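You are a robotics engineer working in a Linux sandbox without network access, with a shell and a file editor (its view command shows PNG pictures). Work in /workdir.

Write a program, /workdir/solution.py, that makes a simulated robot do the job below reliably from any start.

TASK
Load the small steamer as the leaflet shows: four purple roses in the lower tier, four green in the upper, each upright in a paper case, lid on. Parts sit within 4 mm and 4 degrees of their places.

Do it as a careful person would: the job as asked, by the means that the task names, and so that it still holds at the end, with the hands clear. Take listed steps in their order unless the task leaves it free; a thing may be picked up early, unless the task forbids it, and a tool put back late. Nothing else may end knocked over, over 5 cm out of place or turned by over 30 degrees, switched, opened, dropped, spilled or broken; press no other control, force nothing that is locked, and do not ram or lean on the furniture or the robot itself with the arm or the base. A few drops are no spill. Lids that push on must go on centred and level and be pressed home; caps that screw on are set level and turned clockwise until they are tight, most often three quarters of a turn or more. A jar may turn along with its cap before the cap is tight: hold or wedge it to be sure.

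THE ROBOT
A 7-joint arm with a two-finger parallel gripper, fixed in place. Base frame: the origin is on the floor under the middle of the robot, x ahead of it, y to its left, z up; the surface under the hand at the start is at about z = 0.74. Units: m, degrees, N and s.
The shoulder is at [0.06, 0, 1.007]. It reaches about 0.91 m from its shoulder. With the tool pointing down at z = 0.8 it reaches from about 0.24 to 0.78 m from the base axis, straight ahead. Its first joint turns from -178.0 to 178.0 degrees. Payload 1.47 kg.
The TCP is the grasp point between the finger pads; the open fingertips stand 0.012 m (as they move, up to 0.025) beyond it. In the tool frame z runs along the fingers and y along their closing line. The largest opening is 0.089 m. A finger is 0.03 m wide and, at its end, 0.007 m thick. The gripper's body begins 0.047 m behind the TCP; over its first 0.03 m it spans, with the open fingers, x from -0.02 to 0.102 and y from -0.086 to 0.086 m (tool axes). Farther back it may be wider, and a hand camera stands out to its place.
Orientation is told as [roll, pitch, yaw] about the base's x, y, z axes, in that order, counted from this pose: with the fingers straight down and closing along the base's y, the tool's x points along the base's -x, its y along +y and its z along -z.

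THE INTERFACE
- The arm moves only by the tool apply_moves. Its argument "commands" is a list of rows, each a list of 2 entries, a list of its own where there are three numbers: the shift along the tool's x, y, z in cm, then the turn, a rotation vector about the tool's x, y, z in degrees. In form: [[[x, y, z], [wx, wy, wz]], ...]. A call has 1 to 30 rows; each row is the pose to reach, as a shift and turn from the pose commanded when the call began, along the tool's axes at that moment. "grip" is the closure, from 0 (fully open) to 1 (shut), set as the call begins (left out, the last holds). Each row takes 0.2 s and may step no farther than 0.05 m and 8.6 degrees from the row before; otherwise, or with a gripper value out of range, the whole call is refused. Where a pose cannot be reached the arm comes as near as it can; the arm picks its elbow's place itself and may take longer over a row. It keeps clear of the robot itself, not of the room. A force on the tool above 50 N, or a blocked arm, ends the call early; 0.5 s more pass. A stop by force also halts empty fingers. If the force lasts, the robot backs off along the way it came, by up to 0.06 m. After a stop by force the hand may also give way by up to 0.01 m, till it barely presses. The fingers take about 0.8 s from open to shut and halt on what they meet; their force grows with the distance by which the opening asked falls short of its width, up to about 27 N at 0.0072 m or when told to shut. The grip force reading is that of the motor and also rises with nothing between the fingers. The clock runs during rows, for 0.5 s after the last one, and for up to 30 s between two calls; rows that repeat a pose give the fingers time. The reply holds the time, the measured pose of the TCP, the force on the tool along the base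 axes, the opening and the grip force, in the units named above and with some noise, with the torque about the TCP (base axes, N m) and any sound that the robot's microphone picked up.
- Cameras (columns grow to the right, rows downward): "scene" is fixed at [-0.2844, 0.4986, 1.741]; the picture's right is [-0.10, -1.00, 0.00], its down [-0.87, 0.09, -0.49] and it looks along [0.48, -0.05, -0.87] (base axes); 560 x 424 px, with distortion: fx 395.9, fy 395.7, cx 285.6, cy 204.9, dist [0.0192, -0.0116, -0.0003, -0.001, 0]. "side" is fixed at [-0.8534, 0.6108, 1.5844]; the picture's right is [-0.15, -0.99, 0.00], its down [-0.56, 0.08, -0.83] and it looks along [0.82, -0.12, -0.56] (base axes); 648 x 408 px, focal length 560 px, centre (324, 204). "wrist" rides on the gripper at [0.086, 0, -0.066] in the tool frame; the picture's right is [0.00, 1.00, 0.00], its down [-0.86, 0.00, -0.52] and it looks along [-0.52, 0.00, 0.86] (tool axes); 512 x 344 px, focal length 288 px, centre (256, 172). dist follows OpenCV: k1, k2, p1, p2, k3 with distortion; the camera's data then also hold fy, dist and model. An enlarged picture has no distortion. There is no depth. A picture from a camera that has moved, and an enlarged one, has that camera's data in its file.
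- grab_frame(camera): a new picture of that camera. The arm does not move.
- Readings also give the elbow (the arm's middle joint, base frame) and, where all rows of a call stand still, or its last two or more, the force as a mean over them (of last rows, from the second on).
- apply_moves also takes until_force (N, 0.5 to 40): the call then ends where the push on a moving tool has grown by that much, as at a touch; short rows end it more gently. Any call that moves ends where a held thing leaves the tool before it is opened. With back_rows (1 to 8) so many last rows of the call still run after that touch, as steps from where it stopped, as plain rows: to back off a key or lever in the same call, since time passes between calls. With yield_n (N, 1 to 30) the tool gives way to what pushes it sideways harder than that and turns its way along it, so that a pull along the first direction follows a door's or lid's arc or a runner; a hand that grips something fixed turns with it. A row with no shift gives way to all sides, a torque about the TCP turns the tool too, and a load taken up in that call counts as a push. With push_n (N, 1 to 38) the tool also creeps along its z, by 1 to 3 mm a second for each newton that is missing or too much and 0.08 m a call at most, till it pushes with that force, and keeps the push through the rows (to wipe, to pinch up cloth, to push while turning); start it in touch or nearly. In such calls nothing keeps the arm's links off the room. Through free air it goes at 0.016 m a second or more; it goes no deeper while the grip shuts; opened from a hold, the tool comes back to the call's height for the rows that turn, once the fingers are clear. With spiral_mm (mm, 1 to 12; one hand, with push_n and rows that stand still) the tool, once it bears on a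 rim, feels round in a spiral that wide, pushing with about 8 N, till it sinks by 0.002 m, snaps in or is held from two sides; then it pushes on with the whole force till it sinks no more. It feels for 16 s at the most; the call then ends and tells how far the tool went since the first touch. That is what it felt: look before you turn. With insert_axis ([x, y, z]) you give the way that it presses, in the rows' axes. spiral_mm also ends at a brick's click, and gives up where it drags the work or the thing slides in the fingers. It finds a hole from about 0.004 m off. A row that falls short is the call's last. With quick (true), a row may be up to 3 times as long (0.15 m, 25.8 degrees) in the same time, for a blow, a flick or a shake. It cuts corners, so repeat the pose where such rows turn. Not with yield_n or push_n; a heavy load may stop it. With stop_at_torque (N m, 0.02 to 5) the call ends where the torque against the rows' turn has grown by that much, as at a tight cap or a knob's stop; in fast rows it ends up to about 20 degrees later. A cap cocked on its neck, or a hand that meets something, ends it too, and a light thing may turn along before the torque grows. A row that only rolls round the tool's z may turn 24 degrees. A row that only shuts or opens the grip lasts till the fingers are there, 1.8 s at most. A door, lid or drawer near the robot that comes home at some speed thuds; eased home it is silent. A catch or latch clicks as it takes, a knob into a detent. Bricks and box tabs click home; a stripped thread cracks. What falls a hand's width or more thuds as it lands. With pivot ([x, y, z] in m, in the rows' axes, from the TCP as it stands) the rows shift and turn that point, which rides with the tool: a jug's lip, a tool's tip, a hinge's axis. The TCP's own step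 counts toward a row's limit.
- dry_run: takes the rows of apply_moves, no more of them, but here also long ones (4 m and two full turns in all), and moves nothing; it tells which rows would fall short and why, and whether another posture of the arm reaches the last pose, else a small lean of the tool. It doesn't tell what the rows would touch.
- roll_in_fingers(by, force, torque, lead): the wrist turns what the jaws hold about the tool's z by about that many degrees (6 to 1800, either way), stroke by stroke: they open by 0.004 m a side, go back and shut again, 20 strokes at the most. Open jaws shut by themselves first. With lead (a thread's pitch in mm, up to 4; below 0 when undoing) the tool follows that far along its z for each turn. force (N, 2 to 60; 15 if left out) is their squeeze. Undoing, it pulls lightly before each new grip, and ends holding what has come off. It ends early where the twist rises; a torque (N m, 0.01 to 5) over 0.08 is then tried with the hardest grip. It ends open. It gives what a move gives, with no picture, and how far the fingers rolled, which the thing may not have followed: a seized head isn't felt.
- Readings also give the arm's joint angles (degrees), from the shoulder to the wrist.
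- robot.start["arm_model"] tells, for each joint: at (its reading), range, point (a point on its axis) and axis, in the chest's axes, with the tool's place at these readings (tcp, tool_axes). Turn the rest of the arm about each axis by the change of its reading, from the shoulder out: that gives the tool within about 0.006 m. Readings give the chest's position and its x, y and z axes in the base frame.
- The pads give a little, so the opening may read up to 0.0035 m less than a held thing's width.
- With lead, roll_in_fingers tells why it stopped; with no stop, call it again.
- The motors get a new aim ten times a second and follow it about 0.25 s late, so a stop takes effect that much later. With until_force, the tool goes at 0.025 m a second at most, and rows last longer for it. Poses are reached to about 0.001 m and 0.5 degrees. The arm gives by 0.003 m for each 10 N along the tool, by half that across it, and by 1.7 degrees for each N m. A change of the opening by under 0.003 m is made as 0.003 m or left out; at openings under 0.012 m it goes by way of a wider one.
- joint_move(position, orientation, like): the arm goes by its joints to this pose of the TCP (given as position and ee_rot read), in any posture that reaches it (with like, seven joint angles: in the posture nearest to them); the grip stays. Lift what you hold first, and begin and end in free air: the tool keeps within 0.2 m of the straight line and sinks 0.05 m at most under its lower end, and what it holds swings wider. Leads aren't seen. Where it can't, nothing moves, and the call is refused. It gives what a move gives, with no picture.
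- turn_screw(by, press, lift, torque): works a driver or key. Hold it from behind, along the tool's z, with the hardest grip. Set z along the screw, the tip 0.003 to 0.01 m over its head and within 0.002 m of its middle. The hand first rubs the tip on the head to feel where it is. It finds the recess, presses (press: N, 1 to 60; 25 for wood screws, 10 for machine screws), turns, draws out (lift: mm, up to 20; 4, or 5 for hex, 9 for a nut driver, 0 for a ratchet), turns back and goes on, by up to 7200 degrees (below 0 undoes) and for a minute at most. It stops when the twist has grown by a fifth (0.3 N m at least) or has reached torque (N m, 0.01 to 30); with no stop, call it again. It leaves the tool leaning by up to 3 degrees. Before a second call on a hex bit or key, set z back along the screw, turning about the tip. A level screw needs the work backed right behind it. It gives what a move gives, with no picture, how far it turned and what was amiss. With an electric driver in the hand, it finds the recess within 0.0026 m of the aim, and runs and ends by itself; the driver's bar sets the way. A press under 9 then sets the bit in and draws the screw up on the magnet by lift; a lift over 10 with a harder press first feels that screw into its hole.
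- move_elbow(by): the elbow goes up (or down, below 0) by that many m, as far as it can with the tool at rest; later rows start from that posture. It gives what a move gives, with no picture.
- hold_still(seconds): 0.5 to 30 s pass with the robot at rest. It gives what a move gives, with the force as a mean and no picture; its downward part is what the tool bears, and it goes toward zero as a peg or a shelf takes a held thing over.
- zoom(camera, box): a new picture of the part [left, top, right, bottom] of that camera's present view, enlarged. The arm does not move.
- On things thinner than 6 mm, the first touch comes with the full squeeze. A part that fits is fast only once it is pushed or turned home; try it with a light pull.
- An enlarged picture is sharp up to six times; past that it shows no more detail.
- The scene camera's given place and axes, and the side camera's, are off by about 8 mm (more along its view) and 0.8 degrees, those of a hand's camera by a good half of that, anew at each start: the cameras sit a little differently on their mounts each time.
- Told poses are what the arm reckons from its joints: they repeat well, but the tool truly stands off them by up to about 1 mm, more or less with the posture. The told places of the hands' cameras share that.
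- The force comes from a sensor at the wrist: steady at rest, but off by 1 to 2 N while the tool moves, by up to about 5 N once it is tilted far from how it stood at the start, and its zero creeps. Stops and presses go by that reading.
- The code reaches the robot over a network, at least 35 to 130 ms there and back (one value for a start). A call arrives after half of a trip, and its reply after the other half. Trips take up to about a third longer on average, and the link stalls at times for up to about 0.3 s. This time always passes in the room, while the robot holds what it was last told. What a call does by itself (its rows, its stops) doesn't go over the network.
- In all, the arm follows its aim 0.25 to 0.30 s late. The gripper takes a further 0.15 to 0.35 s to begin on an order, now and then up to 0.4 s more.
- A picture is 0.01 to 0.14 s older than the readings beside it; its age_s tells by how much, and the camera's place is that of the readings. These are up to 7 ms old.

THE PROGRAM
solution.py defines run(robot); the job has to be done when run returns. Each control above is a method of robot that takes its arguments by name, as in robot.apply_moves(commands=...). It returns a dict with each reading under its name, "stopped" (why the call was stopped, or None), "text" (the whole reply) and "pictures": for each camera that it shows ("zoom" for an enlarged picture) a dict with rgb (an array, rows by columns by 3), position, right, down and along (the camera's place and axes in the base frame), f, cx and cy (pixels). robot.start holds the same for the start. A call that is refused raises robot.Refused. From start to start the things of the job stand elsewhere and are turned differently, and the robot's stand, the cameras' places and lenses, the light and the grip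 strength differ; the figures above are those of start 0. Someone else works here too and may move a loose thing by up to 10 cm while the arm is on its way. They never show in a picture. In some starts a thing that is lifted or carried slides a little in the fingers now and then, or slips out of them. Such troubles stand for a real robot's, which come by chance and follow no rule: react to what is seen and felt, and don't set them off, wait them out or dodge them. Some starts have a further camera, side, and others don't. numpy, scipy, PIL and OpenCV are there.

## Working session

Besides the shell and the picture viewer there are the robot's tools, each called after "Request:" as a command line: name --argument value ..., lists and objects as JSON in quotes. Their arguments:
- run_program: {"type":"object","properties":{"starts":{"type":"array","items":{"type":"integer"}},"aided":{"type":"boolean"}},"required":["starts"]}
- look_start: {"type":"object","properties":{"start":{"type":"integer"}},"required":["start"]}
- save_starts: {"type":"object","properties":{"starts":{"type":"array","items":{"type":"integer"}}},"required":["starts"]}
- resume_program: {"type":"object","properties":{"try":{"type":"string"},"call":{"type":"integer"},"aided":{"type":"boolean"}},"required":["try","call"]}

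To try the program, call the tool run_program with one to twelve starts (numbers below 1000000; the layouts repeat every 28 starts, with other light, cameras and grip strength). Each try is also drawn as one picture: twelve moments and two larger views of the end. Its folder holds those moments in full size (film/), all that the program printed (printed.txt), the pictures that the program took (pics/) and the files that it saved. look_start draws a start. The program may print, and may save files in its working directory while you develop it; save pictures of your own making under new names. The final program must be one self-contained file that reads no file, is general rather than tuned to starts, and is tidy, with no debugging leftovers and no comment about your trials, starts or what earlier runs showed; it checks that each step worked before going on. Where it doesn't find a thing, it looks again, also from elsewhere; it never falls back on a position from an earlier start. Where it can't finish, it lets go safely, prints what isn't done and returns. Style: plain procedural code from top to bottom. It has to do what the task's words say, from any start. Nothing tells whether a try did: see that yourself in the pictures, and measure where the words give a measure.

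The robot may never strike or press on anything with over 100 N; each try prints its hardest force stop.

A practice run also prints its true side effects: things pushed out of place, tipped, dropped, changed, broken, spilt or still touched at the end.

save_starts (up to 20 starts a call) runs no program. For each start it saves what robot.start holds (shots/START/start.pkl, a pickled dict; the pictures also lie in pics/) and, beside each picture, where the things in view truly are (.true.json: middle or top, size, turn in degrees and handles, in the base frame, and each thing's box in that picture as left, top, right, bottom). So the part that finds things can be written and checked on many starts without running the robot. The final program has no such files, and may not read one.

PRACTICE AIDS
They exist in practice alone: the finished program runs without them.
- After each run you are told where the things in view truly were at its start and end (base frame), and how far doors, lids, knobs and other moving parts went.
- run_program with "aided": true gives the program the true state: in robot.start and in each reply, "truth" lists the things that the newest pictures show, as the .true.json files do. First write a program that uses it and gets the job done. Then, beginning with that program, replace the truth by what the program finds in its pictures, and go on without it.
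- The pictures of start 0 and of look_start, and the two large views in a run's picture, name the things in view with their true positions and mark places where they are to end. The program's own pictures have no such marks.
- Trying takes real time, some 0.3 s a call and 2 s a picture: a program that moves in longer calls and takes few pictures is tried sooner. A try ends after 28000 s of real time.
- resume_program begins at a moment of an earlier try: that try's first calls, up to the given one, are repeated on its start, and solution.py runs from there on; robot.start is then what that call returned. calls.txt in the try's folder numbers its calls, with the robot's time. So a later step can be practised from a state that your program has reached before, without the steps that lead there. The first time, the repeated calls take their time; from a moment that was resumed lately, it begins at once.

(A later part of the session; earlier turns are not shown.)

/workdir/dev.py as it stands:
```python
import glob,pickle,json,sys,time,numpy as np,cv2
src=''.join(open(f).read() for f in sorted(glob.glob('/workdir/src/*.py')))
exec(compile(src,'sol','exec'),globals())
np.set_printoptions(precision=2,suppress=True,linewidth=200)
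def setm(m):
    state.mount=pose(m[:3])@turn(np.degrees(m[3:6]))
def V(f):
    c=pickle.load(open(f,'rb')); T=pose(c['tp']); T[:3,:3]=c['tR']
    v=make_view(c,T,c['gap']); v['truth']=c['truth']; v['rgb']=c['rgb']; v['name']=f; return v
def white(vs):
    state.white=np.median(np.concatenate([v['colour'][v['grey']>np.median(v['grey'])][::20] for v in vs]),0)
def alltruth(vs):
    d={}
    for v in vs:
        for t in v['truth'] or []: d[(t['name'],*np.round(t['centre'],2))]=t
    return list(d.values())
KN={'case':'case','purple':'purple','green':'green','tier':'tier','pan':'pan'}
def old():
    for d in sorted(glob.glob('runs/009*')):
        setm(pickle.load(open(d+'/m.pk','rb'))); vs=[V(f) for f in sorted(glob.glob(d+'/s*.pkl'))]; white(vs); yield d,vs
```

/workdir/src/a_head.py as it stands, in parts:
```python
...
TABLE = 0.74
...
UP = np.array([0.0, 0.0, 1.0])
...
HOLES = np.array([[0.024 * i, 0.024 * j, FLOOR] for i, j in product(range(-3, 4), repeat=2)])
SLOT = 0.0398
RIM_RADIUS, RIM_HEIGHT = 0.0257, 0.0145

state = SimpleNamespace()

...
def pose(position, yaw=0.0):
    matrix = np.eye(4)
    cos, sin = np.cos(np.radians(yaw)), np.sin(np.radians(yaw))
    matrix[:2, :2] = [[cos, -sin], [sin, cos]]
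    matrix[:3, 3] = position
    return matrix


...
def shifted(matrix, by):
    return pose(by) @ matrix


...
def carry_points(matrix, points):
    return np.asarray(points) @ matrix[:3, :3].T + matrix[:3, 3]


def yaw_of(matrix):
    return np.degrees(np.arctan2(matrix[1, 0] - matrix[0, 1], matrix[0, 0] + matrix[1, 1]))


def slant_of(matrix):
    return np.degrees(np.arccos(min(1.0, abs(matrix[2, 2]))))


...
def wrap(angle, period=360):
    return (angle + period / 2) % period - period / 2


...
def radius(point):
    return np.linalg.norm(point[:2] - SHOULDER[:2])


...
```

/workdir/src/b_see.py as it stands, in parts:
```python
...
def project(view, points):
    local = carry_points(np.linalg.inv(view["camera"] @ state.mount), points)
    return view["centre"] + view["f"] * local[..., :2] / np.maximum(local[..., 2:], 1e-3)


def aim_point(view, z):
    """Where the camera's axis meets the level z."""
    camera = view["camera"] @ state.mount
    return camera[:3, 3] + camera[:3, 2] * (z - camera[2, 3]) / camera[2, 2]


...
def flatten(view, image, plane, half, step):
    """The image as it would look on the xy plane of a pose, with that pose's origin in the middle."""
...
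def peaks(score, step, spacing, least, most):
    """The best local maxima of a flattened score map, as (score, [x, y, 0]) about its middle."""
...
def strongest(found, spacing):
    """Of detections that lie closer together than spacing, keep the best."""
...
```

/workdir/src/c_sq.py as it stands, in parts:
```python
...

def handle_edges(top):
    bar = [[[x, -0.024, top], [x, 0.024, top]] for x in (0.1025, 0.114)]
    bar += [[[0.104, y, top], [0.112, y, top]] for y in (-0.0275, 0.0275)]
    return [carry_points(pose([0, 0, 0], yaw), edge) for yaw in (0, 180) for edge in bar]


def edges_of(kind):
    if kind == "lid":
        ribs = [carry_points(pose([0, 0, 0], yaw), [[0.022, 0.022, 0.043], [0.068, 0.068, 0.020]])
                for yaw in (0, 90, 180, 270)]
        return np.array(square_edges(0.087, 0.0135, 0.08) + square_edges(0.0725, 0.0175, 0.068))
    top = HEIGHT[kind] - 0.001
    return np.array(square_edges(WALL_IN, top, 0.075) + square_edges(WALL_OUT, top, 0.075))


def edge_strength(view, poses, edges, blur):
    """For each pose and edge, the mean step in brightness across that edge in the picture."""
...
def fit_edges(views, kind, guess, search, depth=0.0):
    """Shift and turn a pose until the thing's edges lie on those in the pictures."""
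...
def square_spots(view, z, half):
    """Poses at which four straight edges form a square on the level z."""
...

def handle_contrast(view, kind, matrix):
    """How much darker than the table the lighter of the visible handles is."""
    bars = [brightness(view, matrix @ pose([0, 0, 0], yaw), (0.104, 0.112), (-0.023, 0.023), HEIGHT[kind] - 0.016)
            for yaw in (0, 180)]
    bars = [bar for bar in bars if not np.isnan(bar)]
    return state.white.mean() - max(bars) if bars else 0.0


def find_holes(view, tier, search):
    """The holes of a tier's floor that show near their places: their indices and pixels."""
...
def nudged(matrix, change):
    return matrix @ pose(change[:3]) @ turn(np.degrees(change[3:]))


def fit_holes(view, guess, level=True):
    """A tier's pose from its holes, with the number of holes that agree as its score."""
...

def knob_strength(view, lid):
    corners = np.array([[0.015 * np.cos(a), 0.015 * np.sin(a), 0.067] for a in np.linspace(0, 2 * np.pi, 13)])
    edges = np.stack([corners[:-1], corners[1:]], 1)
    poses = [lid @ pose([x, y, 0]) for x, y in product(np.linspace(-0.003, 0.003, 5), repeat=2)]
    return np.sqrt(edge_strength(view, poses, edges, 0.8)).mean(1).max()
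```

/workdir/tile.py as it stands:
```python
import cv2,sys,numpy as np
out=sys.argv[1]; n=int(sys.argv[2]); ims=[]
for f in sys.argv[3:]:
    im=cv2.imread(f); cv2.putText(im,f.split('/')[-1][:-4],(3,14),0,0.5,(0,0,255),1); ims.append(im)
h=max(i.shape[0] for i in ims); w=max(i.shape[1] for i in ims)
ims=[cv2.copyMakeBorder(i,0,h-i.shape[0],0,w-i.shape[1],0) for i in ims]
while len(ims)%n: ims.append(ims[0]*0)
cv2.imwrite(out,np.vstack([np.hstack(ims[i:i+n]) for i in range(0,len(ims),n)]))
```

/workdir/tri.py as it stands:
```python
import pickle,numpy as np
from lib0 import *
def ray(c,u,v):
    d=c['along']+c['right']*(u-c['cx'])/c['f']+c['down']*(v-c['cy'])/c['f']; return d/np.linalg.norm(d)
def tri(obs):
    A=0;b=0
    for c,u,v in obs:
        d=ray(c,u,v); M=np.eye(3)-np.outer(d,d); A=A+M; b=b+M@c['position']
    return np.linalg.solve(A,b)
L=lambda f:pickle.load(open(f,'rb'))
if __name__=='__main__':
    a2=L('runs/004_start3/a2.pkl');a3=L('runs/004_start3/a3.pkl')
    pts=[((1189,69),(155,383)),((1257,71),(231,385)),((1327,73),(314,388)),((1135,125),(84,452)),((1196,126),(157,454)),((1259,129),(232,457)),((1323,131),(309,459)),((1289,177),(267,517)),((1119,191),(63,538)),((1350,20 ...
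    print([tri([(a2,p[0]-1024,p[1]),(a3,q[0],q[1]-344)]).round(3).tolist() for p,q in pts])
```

View /workdir/start0/pics/000_scene.png

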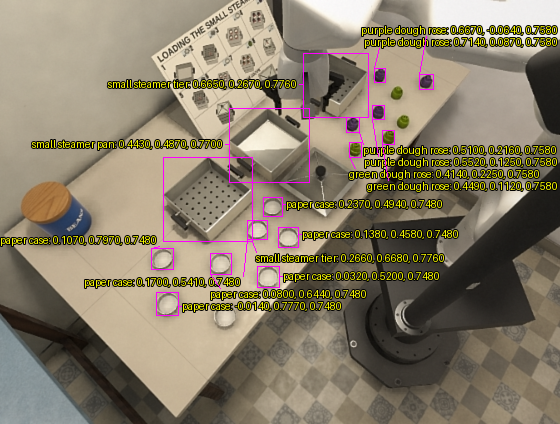

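```bash
cd /workdir; python tile.py v/t.png 3 runs/009_start0/sA*.png runs/009_start0/sB*.png runs/009_start0/P0.png; cat runs/009_start0/solution.py | tail -40; cat lay.py | head -30
```

```text
    r=s.robot.grab_frame(camera=cam) if box is None else s.robot.zoom(camera=cam,box=[int(b) for b in box])
    p=dict(r['pictures'][cam if box is None else 'zoom']); p['tp']=s.p; p['tR']=s.R; p['gap']=s.gap; p['truth']=r.get('truth')
    pickle.dump(p,open(f'{name}.pkl','wb')); cv2.imwrite(f'{name}.png',p['rgb'][:,:,::-1]); return p
def proj(c,P):
    d=np.asarray(P)-c['position']; z=d@c['along']
    return np.stack([c['cx']+c['f']*(d@c['right'])/z,c['cy']+c['f']*(d@c['down'])/z],-1)
def watch(name,P,half=0.1,cam='scene'):
    c=s.robot.start['pictures'][cam]; u,v=proj(c,P); h=c['f']*half/((np.array(P)-c['position'])@c['along'])
    H,W=c['rgb'].shape[:2]
    return snap(name,cam,[max(0,u-h*1.33),max(0,v-h),min(W,u+h*1.33),min(H,v+h)])
def things(name,r=None):
    return [t for t in (r or s.robot.start)['truth'] if name in t['name']]
def tip(gap): return np.sqrt(0.055**2-(gap/2-0.009)**2)-0.030
def gw(w,n=1): return grip(np.clip(1-w/0.089,0,1),n)
def near(name,p,r=None):
    ts=things(name,r); return min(ts,key=lambda t:np.linalg.norm(np.array(t['centre'][:2])-p[:2])) if ts else None
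def tell(name,p=None):
    r=s.robot.grab_frame(camera='scene'); t=near(name,s.p if p is None else p,r); print('   truth',t['name'],t['centre'],t['yaw'],t['tilt'],t['foot_top_z'],t['size'],'tcp',s.p,'gap',s.gap,'gf',s.r['grip_force']); return t
def over(p,R,z=0.92):
    go([s.cp[0],s.cp[1],max(z,s.cp[2])]); go([p[0],p[1],z],R)
def look(name,P,head,tilt,dist):
    R=frame(head,tilt); a=R@np.array([-0.5158,0,0.8568]); p=np.array(P)-a*dist-R@np.array([0.086,0,-0.066])
    go(p,R); return snap(name)
def touch(dz,f=2,step=0.001):
    r=go(s.cp-[0,0,dz],step=step,until_force=f); st=r['stopped']; r=note(s.robot.hold_still(seconds=0.5)); print('touch',st,r['position'],r['ee_rot'],r['ft_force'],'gap',s.gap,'tip z',round(r['position'][2]-tip(s.gap),4))
def polar(a,r,z): return np.array([0.06+r*np.cos(np.radians(a)),r*np.sin(np.radians(a)),z])
def home():
    a=az(s.p); go([s.p[0],s.p[1],max(s.p[2],1.08)]); jm(polar(a,0.48,1.08),frame(a,0),like=[a,0,0,100,0,80,0]); return a
def run(robot):
    t0=time.time(); init(robot); home()
    A=[az(t['centre']) for t in robot.start['truth']]
    far=np.arange(np.round(min(A)/24),np.round(max(A)/24)+1)*24
    go(polar(far[0],0.55,1.08),frame(far[0],20))
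    for a in far: go(polar(a,0.64,1.08),frame(a,31)); snap(f'sA{int(a)}')
    for a in np.linspace(far[-1]-8,far[0]+8,3): go(polar(a,0.47,1.05),frame(a,12)); snap(f'sB{int(a)}')
    t=min(things('tier'),key=lambda t:np.linalg.norm(np.array(t['centre'])-SH)); P=np.array(t['centre']); a=az(P)
    for k,(h,t,d) in enumerate([(-80,18,0.27),(0,25,0.27),(80,18,0.27)]): look(f'T{k}',P,a+h,t,d)
    P=np.array(things('pan')[0]['centre'])+[0,0,0.03]; a=az(P)
    for k,(h,t,d) in enumerate([(45,25,0.25),(-45,25,0.25)]): look(f'P{k}',P,a+h,t,d)
    print('real',time.time()-t0,s.q)
import json,numpy as np,cv2,glob
ims=[]
for i in range(28):
    th={}
    for f in sorted(glob.glob(f'shots/{i}/pics/*.true.json')):
        for t in json.load(open(f))['things']: th[(t['name'],tuple(t['centre']))]=t
    th=list(th.values())
    pan=[t for t in th if 'pan' in t['name']][0]
    a=np.radians(pan['yaw'])
    s=f"{i} n={len(th)} pan {pan['centre']} r={np.hypot(*pan['centre'][:2]):.3f} yaw {pan['yaw']} {pan['size']} "
    for t in th:
        if 'tier' in t['name']: s+=f"| tier {t['centre'][:2]} r={np.hypot(*t['centre'][:2]):.3f} y{t['yaw']} "
    rs=[np.hypot(*t['centre'][:2]) for t in th if 'steamer' not in t['name']]
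    sm=np.array([t['centre'][:2] for t in th if 'steamer' not in t['name']])
    D=np.linalg.norm(sm[:,None]-sm[None],axis=2)+np.eye(len(sm))
    print(s,f'small r {min(rs):.3f}..{max(rs):.3f} dmin {D.min():.3f}', {tuple(t['size']) for t in th if 'steamer' not in t['name']})
    im=np.full((330,400,3),255,np.uint8)
    P=lambda p:(int(220-p[1]*240),int(260-p[0]*240))
    cv2.circle(im,P((0,0)),8,(0,0,0),-1); cv2.circle(im,P((0,0)),int(.78*240),(200,200,200),1)
    for t in th:
        c=np.array(t['centre'][:2]); a=np.radians(t['yaw']); u=np.array([np.cos(a),np.sin(a)]); v=np.array([-u[1],u[0]])
        if 'steamer' in t['name']:
            cv2.polylines(im,[np.array([P(c+.085*(x*u+y*v)) for x,y in[(1,1),(1,-1),(-1,-1),(-1,1)]])],True,(0,0,255) if 'pan' in t['name'] else (0,0,0))
            cv2.line(im,P(c-.114*u),P(c+.114*u),(100,100,100))
        else: cv2.circle(im,P(c),int(t['size'][0]*120),(0,160,0) if 'green' in t['name'] else (160,0,160) if 'purple' in t['name'] else (255,100,0),1)
    cv2.putText(im,str(i),(5,20),0,0.7,(0,0,255),2); ims.append(im)
cv2.imwrite('v/a.png',np.vstack([np.hstack(ims[i:i+4]) for i in range(0,28,4)]))
```

View /workdir/v/t.png

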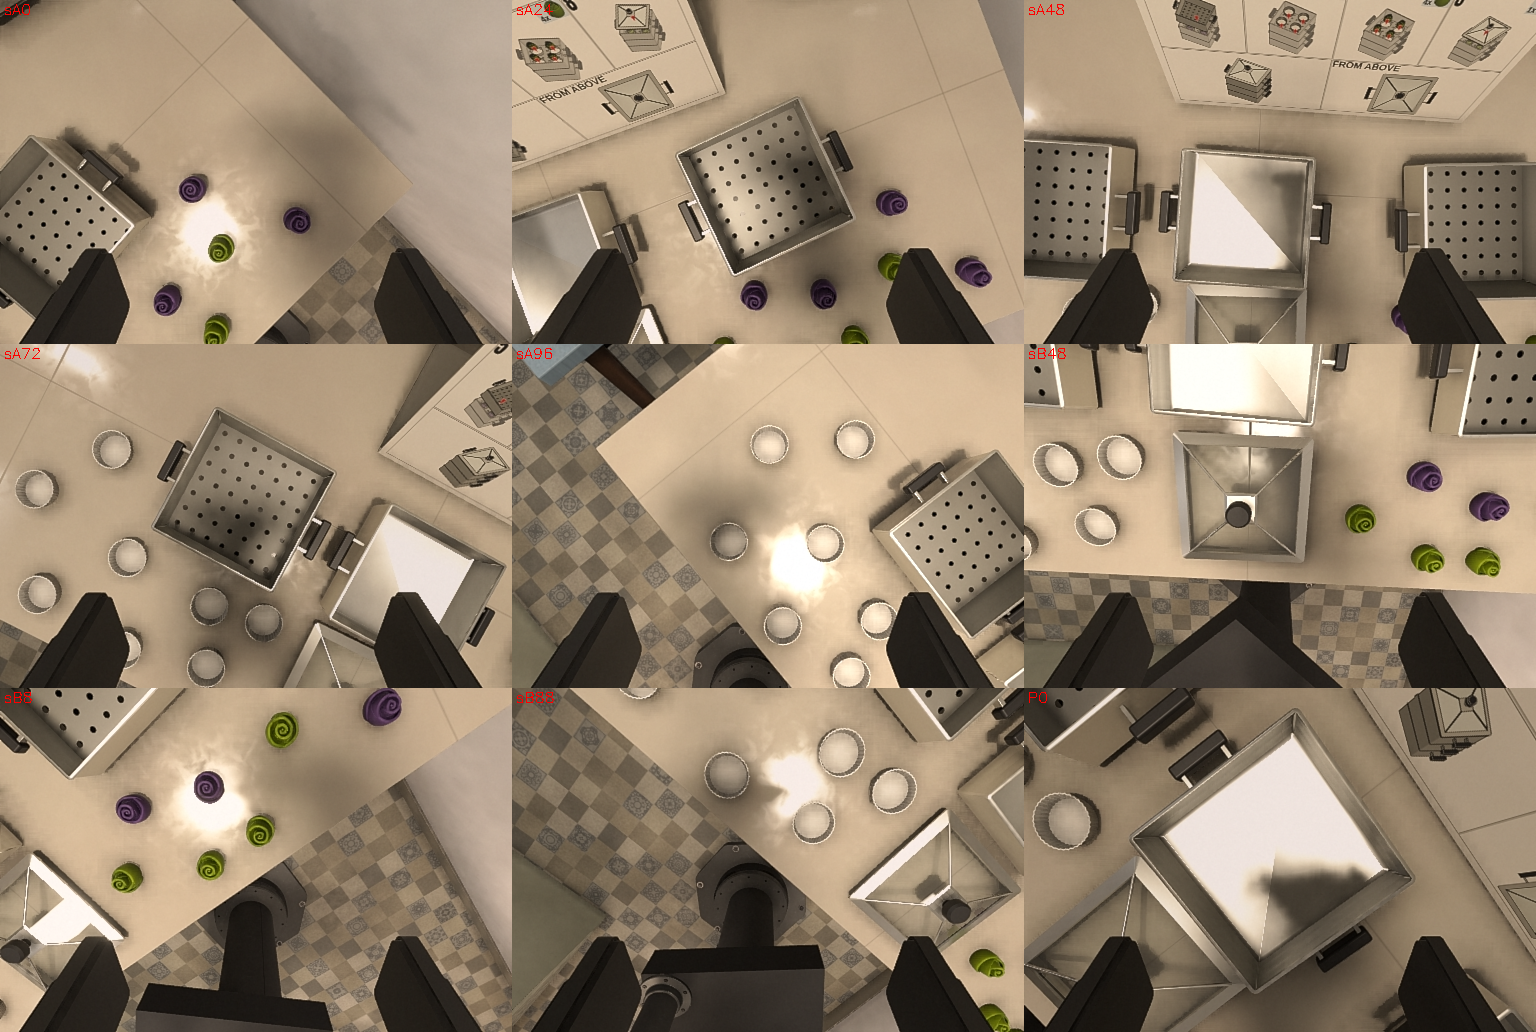

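```bash
cd /workdir; ls v | head -80; cat leaf.py | head -20
```

```text
a.png
b.png
c.png
leaf1.png
leaf2.png
leaf4.png
leaf5.png
sec_case.png
sec_knob.png
sec_lid.png
sec_lidtop.png
sec_pan.png
sec_phandle.png
sec_thandle.png
sec_thend.png
sec_tier.png
t.png
w0.png
w1.png
w10.png
w11.png
w12.png
w13.png
w14.png
w15.png
w16.png
w17.png
w18.png
w19.png
w2.png
w20.png
w21.png
w22.png
w23.png
w24.png
w25.png
w26.png
w27.png
w3.png
w4.png
w5.png
w6.png
w7.png
w8.png
w9.png
from tri import *
R='runs/005_start3/'
P=np.array([[0.994, 0.215, 0.923], [0.989, 0.114, 0.923], [0.988, 0.008, 0.92], [0.943, 0.319, 0.851], [0.944, 0.219, 0.848], [0.937, 0.115, 0.849], [0.932, 0.01, 0.85], [0.879, 0.065, 0.791]])
m=P.mean(0); n=np.linalg.svd(P-m)[2][2]; print(n)
ex=np.cross(n,[0,0,1]); ex/=np.linalg.norm(ex); 
if ex[1]>0: ex=-ex
ey=np.cross(n,ex); 
if ey[2]>0: ey=-ey
ims=[]
for k in (1,2,4,5):
    c=L(R+f'L{k}.pkl')
    g=(np.arange(800)-400)*0.00008
    X=P[k]+g[None,:,None]*ex+g[:,None,None]*ey
    uv=proj(c,X).astype(np.float32)
    im=cv2.remap(c['rgb'][:,:,::-1],uv[...,0],uv[...,1],cv2.INTER_CUBIC)
    cv2.imwrite(f'v/leaf{k}.png',im); ims.append(im)
cv2.imwrite('v/a.png',np.vstack([np.hstack(ims[:2]),np.hstack(ims[2:])]))
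```

View /workdir/v/leaf2.png

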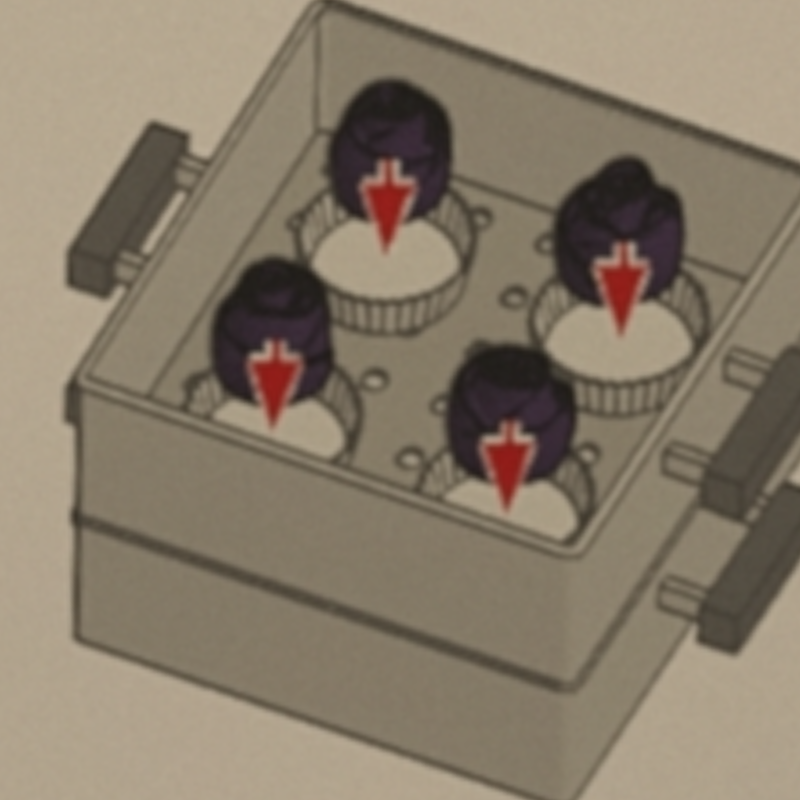

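```bash
cd /workdir; python tile.py v/t.png 3 runs/006_start3/casew0.052.png runs/006_start3/rosew0.039.png runs/008_start3/h0.png runs/008_start3/h3.png runs/008_start3/S0.png runs/011_start3/d1.png; python -c "
import pickle
s=pickle.load(open('shots/0/start.pkl','rb')); print(s.keys()); print(s['arm_model'])"; sed -n '/^def run/,$p' runs/008_start3/solution.py; sed -n '/^def run/,$p' runs/011_start3/solution.py; cat runs/011_start3/printed.txt | cut -c1-200 | tail -20
```

```text
dict_keys(['stopped', 'text', 'clock', 'position', 'ee_rot', 'ft_force', 'moment', 'finger_gap', 'grip_force', 'joint angles', 'elbow', 'chest position', 'chest axes', 'pictures', 'arm_model'])
{'at': [58.51, 0.22, 1.12, 97.08, -0.01, 82.72, -120.37], 'range': [[-175.0, 175.0], [-116.0, 118.0], [-175.0, 175.0], [-3.0, 181.0], [-175.0, 175.0], [-95.0, 178.0], [-175.0, 175.0]], 'point': [[0.06, 0.0, 0.0], [0.06, 0.0, 0.0], [0.0606, 0.0009, 0.293], [0.0871, 0.0462, 0.2928], [0.2639, 0.3478, 0.3262], [0.2639, 0.3478, 0.3262], [0.3023, 0.4134, 0.2291]], 'axis': [[0.0, 0.0, 1.0], [-0.8528, 0.5223, 0.0], [0.002, 0.0032, 1.0], [-0.8628, 0.5056, 0.0001], [0.5015, 0.8558, -0.127], [-0.8628, 0.5056, -0.0001], [-0.0001, -0.0003, -1.0]], 'slides': [False, False, False, False, False, False, False], 'tcp': [0.3023, 0.4134, 0.0794], 'tool_axes': [[-1.0, -0.0001, 0.0001], [-0.0001, 1.0, -0.0003], [-0.0001, -0.0003, -1.0]]}
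def run(robot):
    global snap
    init(robot)
    jm(np.array([0.5,0.1,1.1]),frame(0,0),like=[10,0,0,100,0,90,10])
    real=snap; snap=lambda n:print(n,s.q)
    for nm,P in (('P',[0.733,0.076,0.78]),('D',[0.52,0.04,0.76])):
        a=az(P)
        for k,(h,t,d) in enumerate([(0,31,0.28),(0,10,0.26),(70,25,0.28),(-70,25,0.28),(0,50,0.28)]):
            look(f'{nm}{k}',P,a+h,t,d)
    snap=real
    jm(np.array([0.5,0.0,1.0]),frame(0,0),like=[10,0,0,100,0,90,10])
    # tier
    t=near('tier',np.array([0.715,-0.24])); a=np.radians(t['yaw']); u=np.array([np.cos(a),np.sin(a),0]); n=np.array([-u[1],u[0],0])
    P=np.array(t['centre'])-n*0.084
    over(P,frame(t['yaw'])); gw(0.018); go([P[0],P[1],0.845])
    go([P[0],P[1],0.812-0.005]); r0=robot.hold_still(seconds=1); r=grip(1,2); print('tier grip',s.gap,r['grip_force'],r['ft_force'],r['moment']); snap('h0'); tell('tier')
    go(s.cp+[0,0,0.1]); r=robot.hold_still(seconds=1); print('weight',r0['ft_force'],r['ft_force'],r['moment'],r['ee_rot']); snap('h1'); tell('tier'); watch('h2',s.p+n*0.08-[0,0,0.03],0.1); watch('h3',s.p+n*0.08-[0,0,0.03],0.1,'side')
    pan=things('pan')[0]; a=np.radians(pan['yaw']); u=np.array([np.cos(a),np.sin(a),0]); n=np.array([-u[1],u[0],0])
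    P=np.array(pan['centre'])-n*0.084
    go([P[0],P[1],s.cp[2]],frame(pan['yaw'])); go([P[0],P[1],0.885]); tell('tier'); snap('h4'); watch('h5',s.p+n*0.08-[0,0,0.05],0.1)
    touch(0.04,4); tell('tier'); gw(0.018); go(s.cp+[0,0,0.08]); tell('tier'); tell('pan'); watch('h6',P+n*0.08+[0,0,0.03],0.1)
    look('S0',[0.733,0.076,0.82],0,31,0.25); look('S1',[0.733,0.076,0.82],45,10,0.22)
def run(robot):
    init(robot); home()
    P=np.array([0.43,-0.108]); over(P,frame(az(P))); gw(0.05); go([*P,0.757+tip(0.038)])
    for w in (0.0395,0.036,0.05,0.0375,0.05,0.035,0.05):
        r=gw(w); print('rose',w,s.gap,r['grip_force'])
    n=U(-89+90); P=np.array([0.715,-0.24,0])-n*0.0835
    over(P,frame(-89)); gw(0.018); go([P[0],P[1],0.807]); grip(1,2); go(s.cp+[0,0,0.1])
    n=U(-95+90); u=U(-95); C=np.array([0.7328,0.076,0.876]); P=C-n*0.0835
    go([P[0],P[1],s.cp[2]],frame(-95))
    for a,b,y in ((2,0,0),(3.5,0,0),(5,0,0),(-2,0,0),(-3.5,0,0),(-5,0,0),(0,2,0),(0,3.5,0),(0,5,0),(0,0,2),(0,0,3.5),(0,0,0)):
        Q=C+n*a/1000+u*b/1000-U(-5+y)*0.0835
        go(Q,frame(-95+y)); r=go(Q-[0,0,0.024],step=0.002,until_force=5); r=note(robot.hold_still(seconds=0.5)); print('nest',a,b,y,'dz',round((s.p[2]-0.857)*1000,1),'dxy',((s.p-Q)[:2]*1000).round(1),r['ft_force'],r['moment'])
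        if (a,b,y)!=(0,0,0): go(Q,frame(-95+y))
    gw(0.018); go(s.cp+[0,0,0.08]); t=tell('tier'); tell('pan')
    C=np.array([*t['centre'][:2],0.802])
    for h,sg,w,up in ((-50,-1,0.060,0.007),(40,-1,0.060,0.003),(40,-1,0.048,0.020)):
        go([*(C-U(h)*0.025)[:2],0.93],frame(h)); gw(w); go(C-U(h)*0.025+[0,0,up+tip(w)])
        r=go(s.cp-U(h)*0.045,step=0.002,until_force=1.5); print('corner',w,up,r['stopped'] is not None,'reach',-((s.p-C)@U(h)).round(4),r['ft_force']); go(s.cp+U(h)*0.01); go([s.cp[0],s.cp[1],0.93])
    P=np.array([0.5068,0.0495,0]); go([P[0],P[1],0.93],frame(-11.3)); gw(0.01); go([P[0],P[1],0.84]); touch(0.02)
    go([P[0],P[1],0.84]); gw(0.05); go([P[0],P[1],0.792+tip(0.03)]); r=grip(1,2); print('knob',s.gap,r['grip_force'],r['ft_force']); snap('d0'); watch('d1',s.p-[0,0,0.04],0.08)
    go([P[0],P[1],0.97]); r=robot.hold_still(seconds=1); print('lid weight',r['ft_force'],r['moment']); snap('d2'); watch('d3',s.p-[0,0,0.04],0.08,'side')
    go([C[0],C[1],0.97],frame(-5)); snap('d4')
    print(s.p,s.q)
    go([0.68,0.07,0.97],frame(-5)); go([P[0],P[1],0.97],frame(-11.3)); go([P[0],P[1],0.792+tip(0.03)]); gw(0.05); go([P[0],P[1],0.95])
    P=np.array([0.62,0.647,0]); a=az(P); go(polar(a,0.6,0.95),frame(a,0)); gw(0.07)
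    for r_,z,t in ((0.76,0.93,25),(0.83,0.83,45),(0.846,0.775,45),(0.846,0.80,45),(0.78,0.80,45),(0.70,0.78,45),(0.70,0.85,45),(0.70,0.85,0)):
        go(polar(a,r_,z+0.025*(r_<0.8)),frame(a,t)); print(r_,z,t,s.q,np.round(arm(s.cp,s.cR),3),s.r['elbow'],((s.p-s.cp)*1000).round(1))
        if r_==0.83: snap('f0')
        if z==0.775: watch('f1',s.p,0.15)
nest 0 0 0 dz 3.6 dxy [0.2 0.2] [-0.7, -0.2, -1.5] [-0.03, -0.01, -0.03]
   truth small steamer tier [0.734, 0.09, 0.831] -95.0 4 [0.787, 0.875] [0.228, 0.17, 0.072] tcp [0.6501 0.0834 0.9398] gap 0.0181 gf 0.0
   truth small steamer pan [0.734, 0.075, 0.77] -95.0 0 [0.74, 0.8] [0.228, 0.17, 0.06] tcp [0.6501 0.0834 0.9398] gap 0.0181 gf 0.0
SHORT [1.1 1.4 3.9] [0.2 0.1 0.1] [ 3.5 48.   9.3 69.2 -7.4 63.4 63. ] chest axes: [[1.0, 0.0, 0.0001], [0.0, 1.0, 0.0], [-0.0001, 0.0, 1.0]]
corner 0.06 0.007 True reach 0.0253 [-1.4, -0.1, 2.3]
SHORT [ 1.4 -0.1  5.9] [ 0.6 -0.2  0.1] [ -9.   48.   23.3  72.6 -18.7  62.9 -24.3] chest axes: [[1.0, 0.0, 0.0004], [0.0, 1.0, 0.0001], [-0.0004, -0.0001, 1.0]]
corner 0.06 0.003 True reach 0.0244 [-0.9, -0.6, 1.8]
corner 0.048 0.02 True reach 0.0611 [0.0, 0.2, 0.3]
touch stopped in row 6: the force on the tool changed by as much as was asked; the commanded pose now lies on the row's line, as far along as the tool got [0.5077, 0.0505, 0.836] [-0.3, 0.0, 168.7] [-
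knob 0.03 28.2 [-0.6, 0.4, 0.6]
lid weight [-0.3, 0.2, -2.1] [-0.02, -0.04, 0.0]
[0.7337 0.0894 0.9719] [  1.   50.1  16.3  43.4 -12.8  87.5  17.2]
0.76 0.93 25 [ 29.8  47.7  32.9  64.6 -31.3  50.1  14.7] [ 0.603 45.795] [0.2589, 0.1472, 1.172] [ 0.   0.7 -1.6]
0.83 0.83 45 [ 36.7  64.5  17.7  62.2 -43.9  12.3  28.7] [0.604 7.338] [0.28, 0.184, 1.0879] [ 0.   0.1 -1.5]
0.846 0.775 45 [ 38.9  76.7  18.   48.8 -42.   13.1  24.7] [0.628 8.542] [0.2812, 0.1991, 1.0259] [ 0.6 -0.8 -2. ]
0.846 0.8 45 [ 38.4  73.   18.4  51.9 -41.7  14.   24.8] [0.624 9.599] [0.2812, 0.196, 1.0449] [-0.8 -0.9 -3.8]
0.78 0.8 45 [ 37.7  54.    9.4  80.3 -52.    2.1  42.3] [ 0.555 -2.516] [0.266, 0.17, 1.1372] [ 0.8 -1.2 -3. ]
0.7 0.78 45 [ 59.2  45.7 -21.8 101.1 -52.5 -18.4  58.2] [  0.479 -15.822] [0.202, 0.199, 1.1771] [ 0.2  0.  -1.3]
0.7 0.85 45 [ 41.8  34.6   0.6 103.4 -58.5  -4.9  53.1] [ 0.472 -8.167] [0.2159, 0.14, 1.218] [-0.6 -0.3 -2.6]
0.7 0.85 0 [ 35.7  59.9  32.6  46.4 -28.4  79.3   9.9] [ 0.634 76.544] [0.2669, 0.184, 1.1161] [ 0.5  0.6 -0.8]
```

View /workdir/v/t.png

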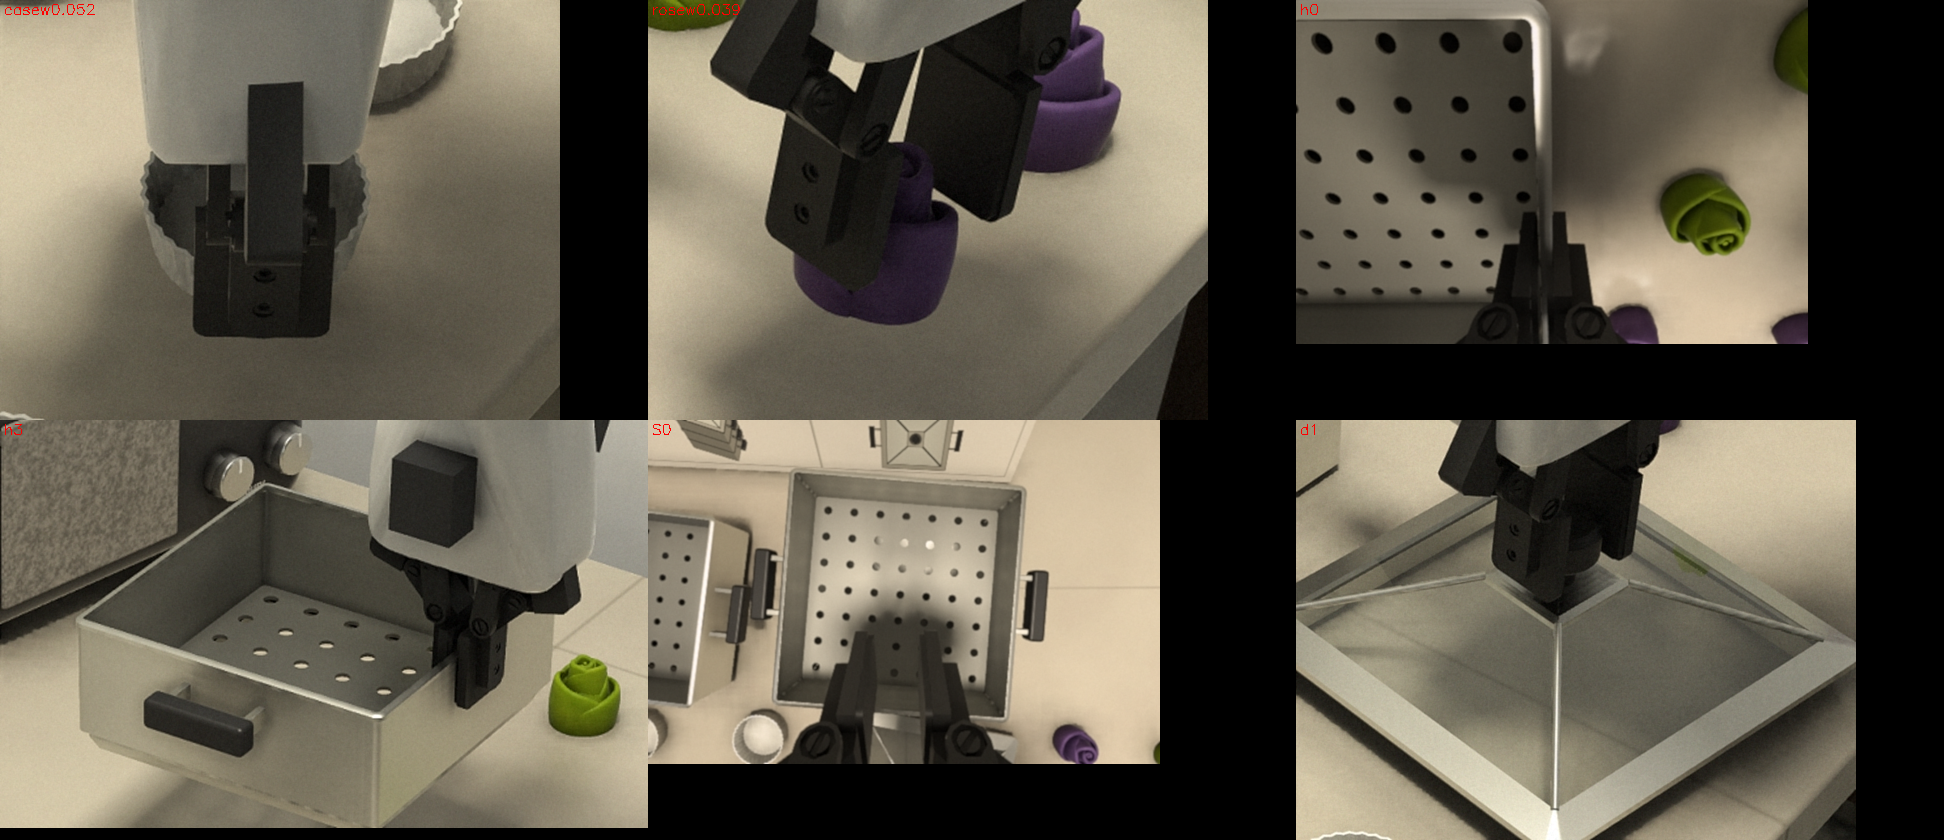

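```bash
cd /workdir; cat > t3.py <<'E'
from dev import *
setm(pickle.load(open('m3.pk','rb')))
vs=[V('runs/006_start3/'+n+'.pkl') for n in ('case0.052','rose0.039')]+[V('runs/008_start3/'+n+'.pkl') for n in ('h4','h1')]+[V('runs/011_start3/'+n+'.pkl') for n in ('d2','d4')]
white(vs); ims=[]
for v in vs:
    im=v['rgb'][:,:,::-1].copy(); e=cv2.Canny((v['free']*255).astype(np.uint8),50,100); im[e>0]=(0,0,255); ims.append(im); print(v['tool'][:3,3])
cv2.imwrite('v/t.png',np.vstack([np.hstack(ims[:3]),np.hstack(ims[3:])]))
E
python t3.py; sed -n '/^def run/,$p' runs/006_start3/solution.py
```

```text
[0.45 0.3  0.79]
[ 0.43 -0.11  0.81]
[0.65 0.08 0.89]
[ 0.63 -0.24  0.91]
[0.51 0.05 0.97]
[0.73 0.09 0.97]
def run(robot):
    init(robot)
    jm(np.array([0.5,0.1,1.1]),frame(0,0),like=[10,0,0,100,0,90,10])
    # table touch
    over([0.5,0.48],frame(45)); gw(0.05); go([0.5,0.48,0.775])
    r=go([0.5,0.48,0.755],step=0.002,until_force=2); print('table',r['text'],s.p[2]-tip(s.gap))
    r=robot.hold_still(seconds=0.5); print(r['position'],r['ft_force'])
    # case across
    for P,ws in (([0.449,0.302],(0.058,0.055,0.052)),([0.453,0.395],(0.050,)),([0.485,0.209],(0.046,))):
        over(P,frame(az(P))); gw(0.07); go([*P,0.744+tip(0.054)])
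        for w in ws:
            r=gw(w); print('case',w,s.gap,r['grip_force'],r['ft_force'],[k for k in r if k not in robot.start])
        go(s.cp+[0,0,0.03]); tell('case'); snap(f'case{ws[-1]}'); watch(f'casew{ws[-1]}',s.p,0.05)
        go(s.cp-[0,0,0.03]); gw(0.07); tell('case')
    # rose
    for P,ws,z in (([0.43,-0.108],(0.048,0.045,0.042,0.039),0.759),([0.443,-0.233],(0.041,),0.759),([0.565,-0.115],(0.040,),0.759)):
        over(P,frame(az(P))); gw(0.06); go([*P,z+tip(0.042)])
        for w in ws:
            r=gw(w); print('rose',w,s.gap,r['grip_force'],r['ft_force'])
        go(s.cp+[0,0,0.03]); tell('rose'); snap(f'rose{ws[-1]}'); watch(f'rosew{ws[-1]}',s.p,0.05)
        go(s.cp-[0,0,0.03]); gw(0.06); tell('rose')
    # tier floor and rim
    P=[0.70,-0.24]
    over(P,frame(0)); gw(0.018); go([*P,0.80]); r=go([*P,0.76],step=0.002,until_force=2); r=robot.hold_still(seconds=0.5); print('floor',r['position'],r['ft_force'],r['position'][2]-tip(s.gap))
    go([*P,0.9])
```

View /workdir/v/t.png

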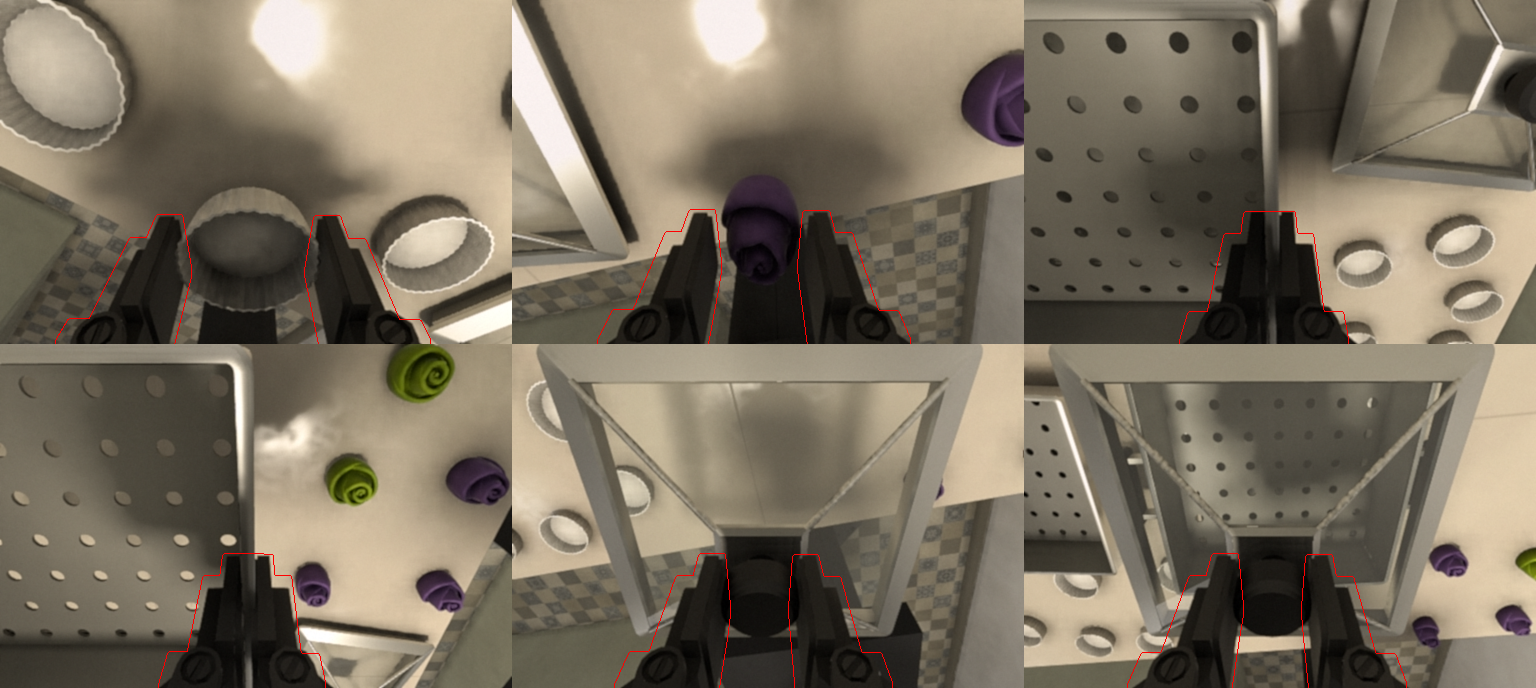

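```bash
cd /workdir; python - <<'E'
s=open('src/c_sq.py').read()
i=s.index('def handle_edges'); j=s.index('def edges_of')
s=s[:i]+s[j:]
i=s.index('def knob_strength')
s=s[:i]+'''def find_vessels(view):
    """The pan and the empty tiers that stand on the table."""
    found = []
    for spot in square_spots(view, TABLE + 0.065, 0.084):
        thing = fit_edges([view], "pan", shifted(spot, -UP * 0.065), 0.009)
        turns = [thing["pose"], thing["pose"] @ pose([0, 0, 0], 90)]
        contrasts = [handle_contrast(view, matrix) for matrix in turns]
        if max(contrasts) < 0.3:
            continue
        matrix = turns[np.argmax(contrasts)]
        holes = fit_holes(view, fit_edges([view], "tier", matrix, 0.012)["pose"])
        if holes["score"] >= 18:
            found.append(dict(holes, score=1 + holes["score"] / len(HOLES)))
        elif thing["score"] > 0.3:
            found.append(dict(thing, pose=matrix, hc=contrasts))
    return strongest(found, 0.15)


def find_lid(view, z=TABLE):
    """Lids on the level z: a dark knob with a square rim round it."""
    step, found = 0.002, []
    plane = pose(aim_point(view, z + KNOB))
    grey = flatten(view, view["grey"], plane, 0.4, step)
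    dark = np.clip(state.white.mean() - cv2.dilate(grey, np.ones((5, 5), np.uint8)), 0, 1.2)
    score = (cv2.GaussianBlur(dark, (0, 0), 3) - cv2.GaussianBlur(dark, (0, 0), 9))
    score *= cv2.erode(flatten(view, view["free"], plane, 0.4, step), np.ones((11, 11), np.uint8))
    for first, spot in peaks(score, step, 0.05, 0.15, 8):
        poses = [plane @ pose(spot + [x, y, -KNOB], yaw)
                 for x, y, yaw in product((-0.004, 0, 0.004), (-0.004, 0, 0.004), range(0, 90, 3))]
        scores = np.sqrt(edge_strength(view, poses, edges_of("lid"), 1.2)).mean(1)
        found.append(dict(fit_edges([view], "lid", poses[scores.argmax()], 0.006), first=first))
    return strongest(found, 0.15)


def fit_mount(views, tier):
    """Work out how the camera truly sits on the hand, from several views of one tier's holes."""
    def unpack(values):
        state.mount = nudged(np.eye(4), values[:6])
        return tier @ pose([values[6], values[7], 0], np.degrees(values[8]))

    sightings = [find_holes(view, fit_holes(view, guess)["pose"], 0.003) for view, guess in views]

    def misses(values):
        holes = carry_points(unpack(values), HOLES)
        return np.concatenate([(project(view, holes[indices]) - pixels).ravel() / 2
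                               for (view, _), (indices, pixels) in zip(views, sightings)]
                              + [values[:3] / 0.004, values[3:6] / 0.01])

    result = least_squares(misses, np.zeros(9), loss="soft_l1", x_scale=0.001)
    return unpack(result.x), 2 * np.median(abs(result.fun))
'''
s=s.replace('def handle_contrast(view, kind, matrix):','def handle_contrast(view, matrix):').replace('HEIGHT[kind] - 0.016)','0.046)')
open('src/c_sq.py','w').write(s)
s=open('src/a_head.py').read()
s=s.replace('RIM_RADIUS, RIM_HEIGHT = 0.0257, 0.0145\n','RIM_RADIUS, RIM_HEIGHT = 0.0257, 0.0145\nKNOB = 0.064\n')
open('src/a_head.py','w').write(s)
E
cat > t2.py <<'E'
from dev import *
for d,vs in old():
    T=alltruth(vs); t0=time.time(); print(d); m=state.mount; state.mount=np.eye(4); L=[]; F=[]
    for v in vs:
        for th in find_vessels(v):
            P=th['pose']; ts=[t for t in T if 'steamer' in t['name']]; t=min(ts,key=lambda t:np.linalg.norm(P[:2,3]-t['centre'][:2])); e=(P[:2,3]-t['centre'][:2])*1000
            ok=th['kind'] in t['name'] and np.linalg.norm(e)<20; F.append(th)
            if not ok or th['kind']=='pan': print('  ',ok,th['kind'],round(th['score'],2),e.round(1),round(wrap(yaw_of(P)-t['yaw'],180),1),np.round(th.get('hc',0),2),v['name'][-8:-4])
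        L+=find_lid(v)
    print('  tiers',[round(f['score'],2) for f in F if f['kind']=='tier'])
    print('  lid',[(round(float(l['score']),2),round(float(l['first']),2),*l['pose'][:2,3].round(3).tolist(),int(yaw_of(l['pose'])%90)) for l in sorted(L,key=lambda l:-l['score'])[:6]],time.time()-t0)
    Ts=[V(f) for f in sorted(glob.glob(d+'/T?.pkl'))]
    g=min([f for f in strongest(F,0.15) if f['kind']=='tier'],key=lambda f:radius(f['pose'][:3,3]))['pose']
    gs=[fit_edges([v],'tier',g,0.015)['pose'] for v in Ts]
    P,res=fit_mount(list(zip(Ts,gs)),g); t=min(T,key=lambda t:np.linalg.norm(P[:2,3]-t['centre'][:2]))
    print('  mount',state.mount[:3,3]*1000,Rotation.from_matrix(state.mount[:3,:3]).as_rotvec(degrees=True),'old',m[:3,3]*1000,Rotation.from_matrix(m[:3,:3]).as_rotvec(degrees=True),res,(P[:2,3]-t['centre'][:2])*1000)
    Ps=[V(f) for f in sorted(glob.glob(d+'/P?.pkl'))]; g=[f for f in strongest(F,0.15) if f['kind']=='pan'][0]['pose']; t=[t for t in T if 'pan' in t['name']][0]
    for vv in (Ps,Ps[:1],Ps[1:]):
        th=fit_edges(vv,'pan',g,0.015); print('  pan',round(th['score'],2),(th['pose'][:2,3]-t['centre'][:2])*1000,round(wrap(yaw_of(th['pose'])-t['yaw'],180),1),end='')
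    print()
E
python t2.py
```

```text
runs/009_start0
   False pan 0.41 [-11.4   2.1] -0.2 [0.15 0.43] sA24
   True pan 0.41 [-9.8  5.8] 0.6 [-0.08  0.77] sA48
   False pan 0.44 [-12.7   3.5] -0.2 [0.19 1.  ] sA72
   False pan 0.33 [-32.8  14.8] 0.7 [0.16 0.65] sA72
  tiers []
  lid [(0.34, 0.4, 0.308, 0.349, 45), (0.29, 0.51, 0.312, 0.347, 47), (0.26, 0.31, 0.539, 0.627, 43), (0.23, 0.41, 0.568, 0.143, 48), (0.22, 0.19, 0.313, 0.619, 41), (0.22, 0.27, 0.335, 0.378, 45)] 5.742733001708984Traceback (most recent call last):
  File "/workdir/t2.py", line 13, in <module>
    g=min([f for f in strongest(F,0.15) if f['kind']=='tier'],key=lambda f:radius(f['pose'][:3,3]))['pose']
      ~~~^^^^^^^^^^^^^^^^^^^^^^^^^^^^^^^^^^^^^^^^^^^^^^^^^^^^^^^^^^^^^^^^^^^^^^^^^^^^^^^^^^^^^^^^^^
ValueError: min() iterable argument is empty
```

```bash
cd /workdir; cat > t3.py <<'E'
from dev import *
for d,vs in old():
    m=state.mount; T=alltruth(vs)
    for M in (m,np.eye(4)):
      state.mount=M
      for v in vs[1:4]:
        for t in [t for t in T if 'tier' in t['name']]:
            g=pose([*t['centre'][:2],TABLE],t['yaw'])
            if abs(project(v,g[:3,3])-v['centre']).max()>150: continue
            e=fit_edges([v],'tier',g,0.015); h=fit_holes(v,e['pose']); print(v['name'],(e['pose']-g)[:3,3]*1000,len(find_holes(v,e['pose'],0.011)[0]),h['score'],(h['pose']-g)[:3,3]*1000)
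    break
E
python t3.py
```

```text
runs/009_start0/sA24.pkl [-0.52  0.6   0.  ] 48 44 [-0.88  1.76  0.  ]
runs/009_start0/sA72.pkl [-1.16  1.95  0.  ] 49 38 [-1.12  1.8   0.  ]
runs/009_start0/sA24.pkl [-6.23  2.94  0.  ] 48 3 [-3.53  3.36  0.  ]
runs/009_start0/sA72.pkl [-6.38  0.93  0.  ] 49 3 [-4.84  2.76  0.  ]
```

```bash
cd /workdir; cat > t3.py <<'E'
from dev import *
for d,vs in old():
    m=pickle.load(open(d+'/m.pk','rb')); print(m[:3]*1000,np.degrees(m[3:]),vs[0]['f'])
for d,vs in old():
    m=state.mount; T=alltruth(vs)
    for M in (m,np.eye(4)):
      state.mount=M
      for v in vs[1:4]:
        for t in [t for t in T if 'tier' in t['name']]:
            g=pose([*t['centre'][:2],TABLE],t['yaw'])
            if abs(project(v,g[:3,3])-v['centre']).max()>150: continue
            e=fit_edges([v],'tier',g,0.015); h=fit_holes(v,e['pose'],False); print(v['name'],h['score'],(h['pose']-g)[:3,3]*1000,slant_of(h['pose']))
    break
E
python t3.py
```

```text
[ 2.04 -2.   12.74] [-0.17  0.13 -0.08] 288.4
[-0.61  1.19  2.99] [-0.56 -0.21  0.02] 288.4
[-3.28 -1.3   0.71] [-0.09 -0.31 -0.07] 288.4
[ 0.3  -1.88 11.04] [-0.01  0.27  0.05] 288.4
[-3.35 -2.24 -3.17] [ 0.   -0.31 -0.03] 288.4
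[ 5.92 -0.55  2.46] [-0.42  0.03  0.15] 288.4
runs/009_start0/sA24.pkl 45 [-0.78  1.83  0.26] 0.9120967790617981
runs/009_start0/sA72.pkl 44 [-1.23  1.75  2.15] 0.7269558585292745
runs/009_start0/sA24.pkl 45 [-2.65  4.35 12.94] 1.0934089878230944
runs/009_start0/sA72.pkl 44 [-4.24  2.05 14.94] 0.9227706123076127
```

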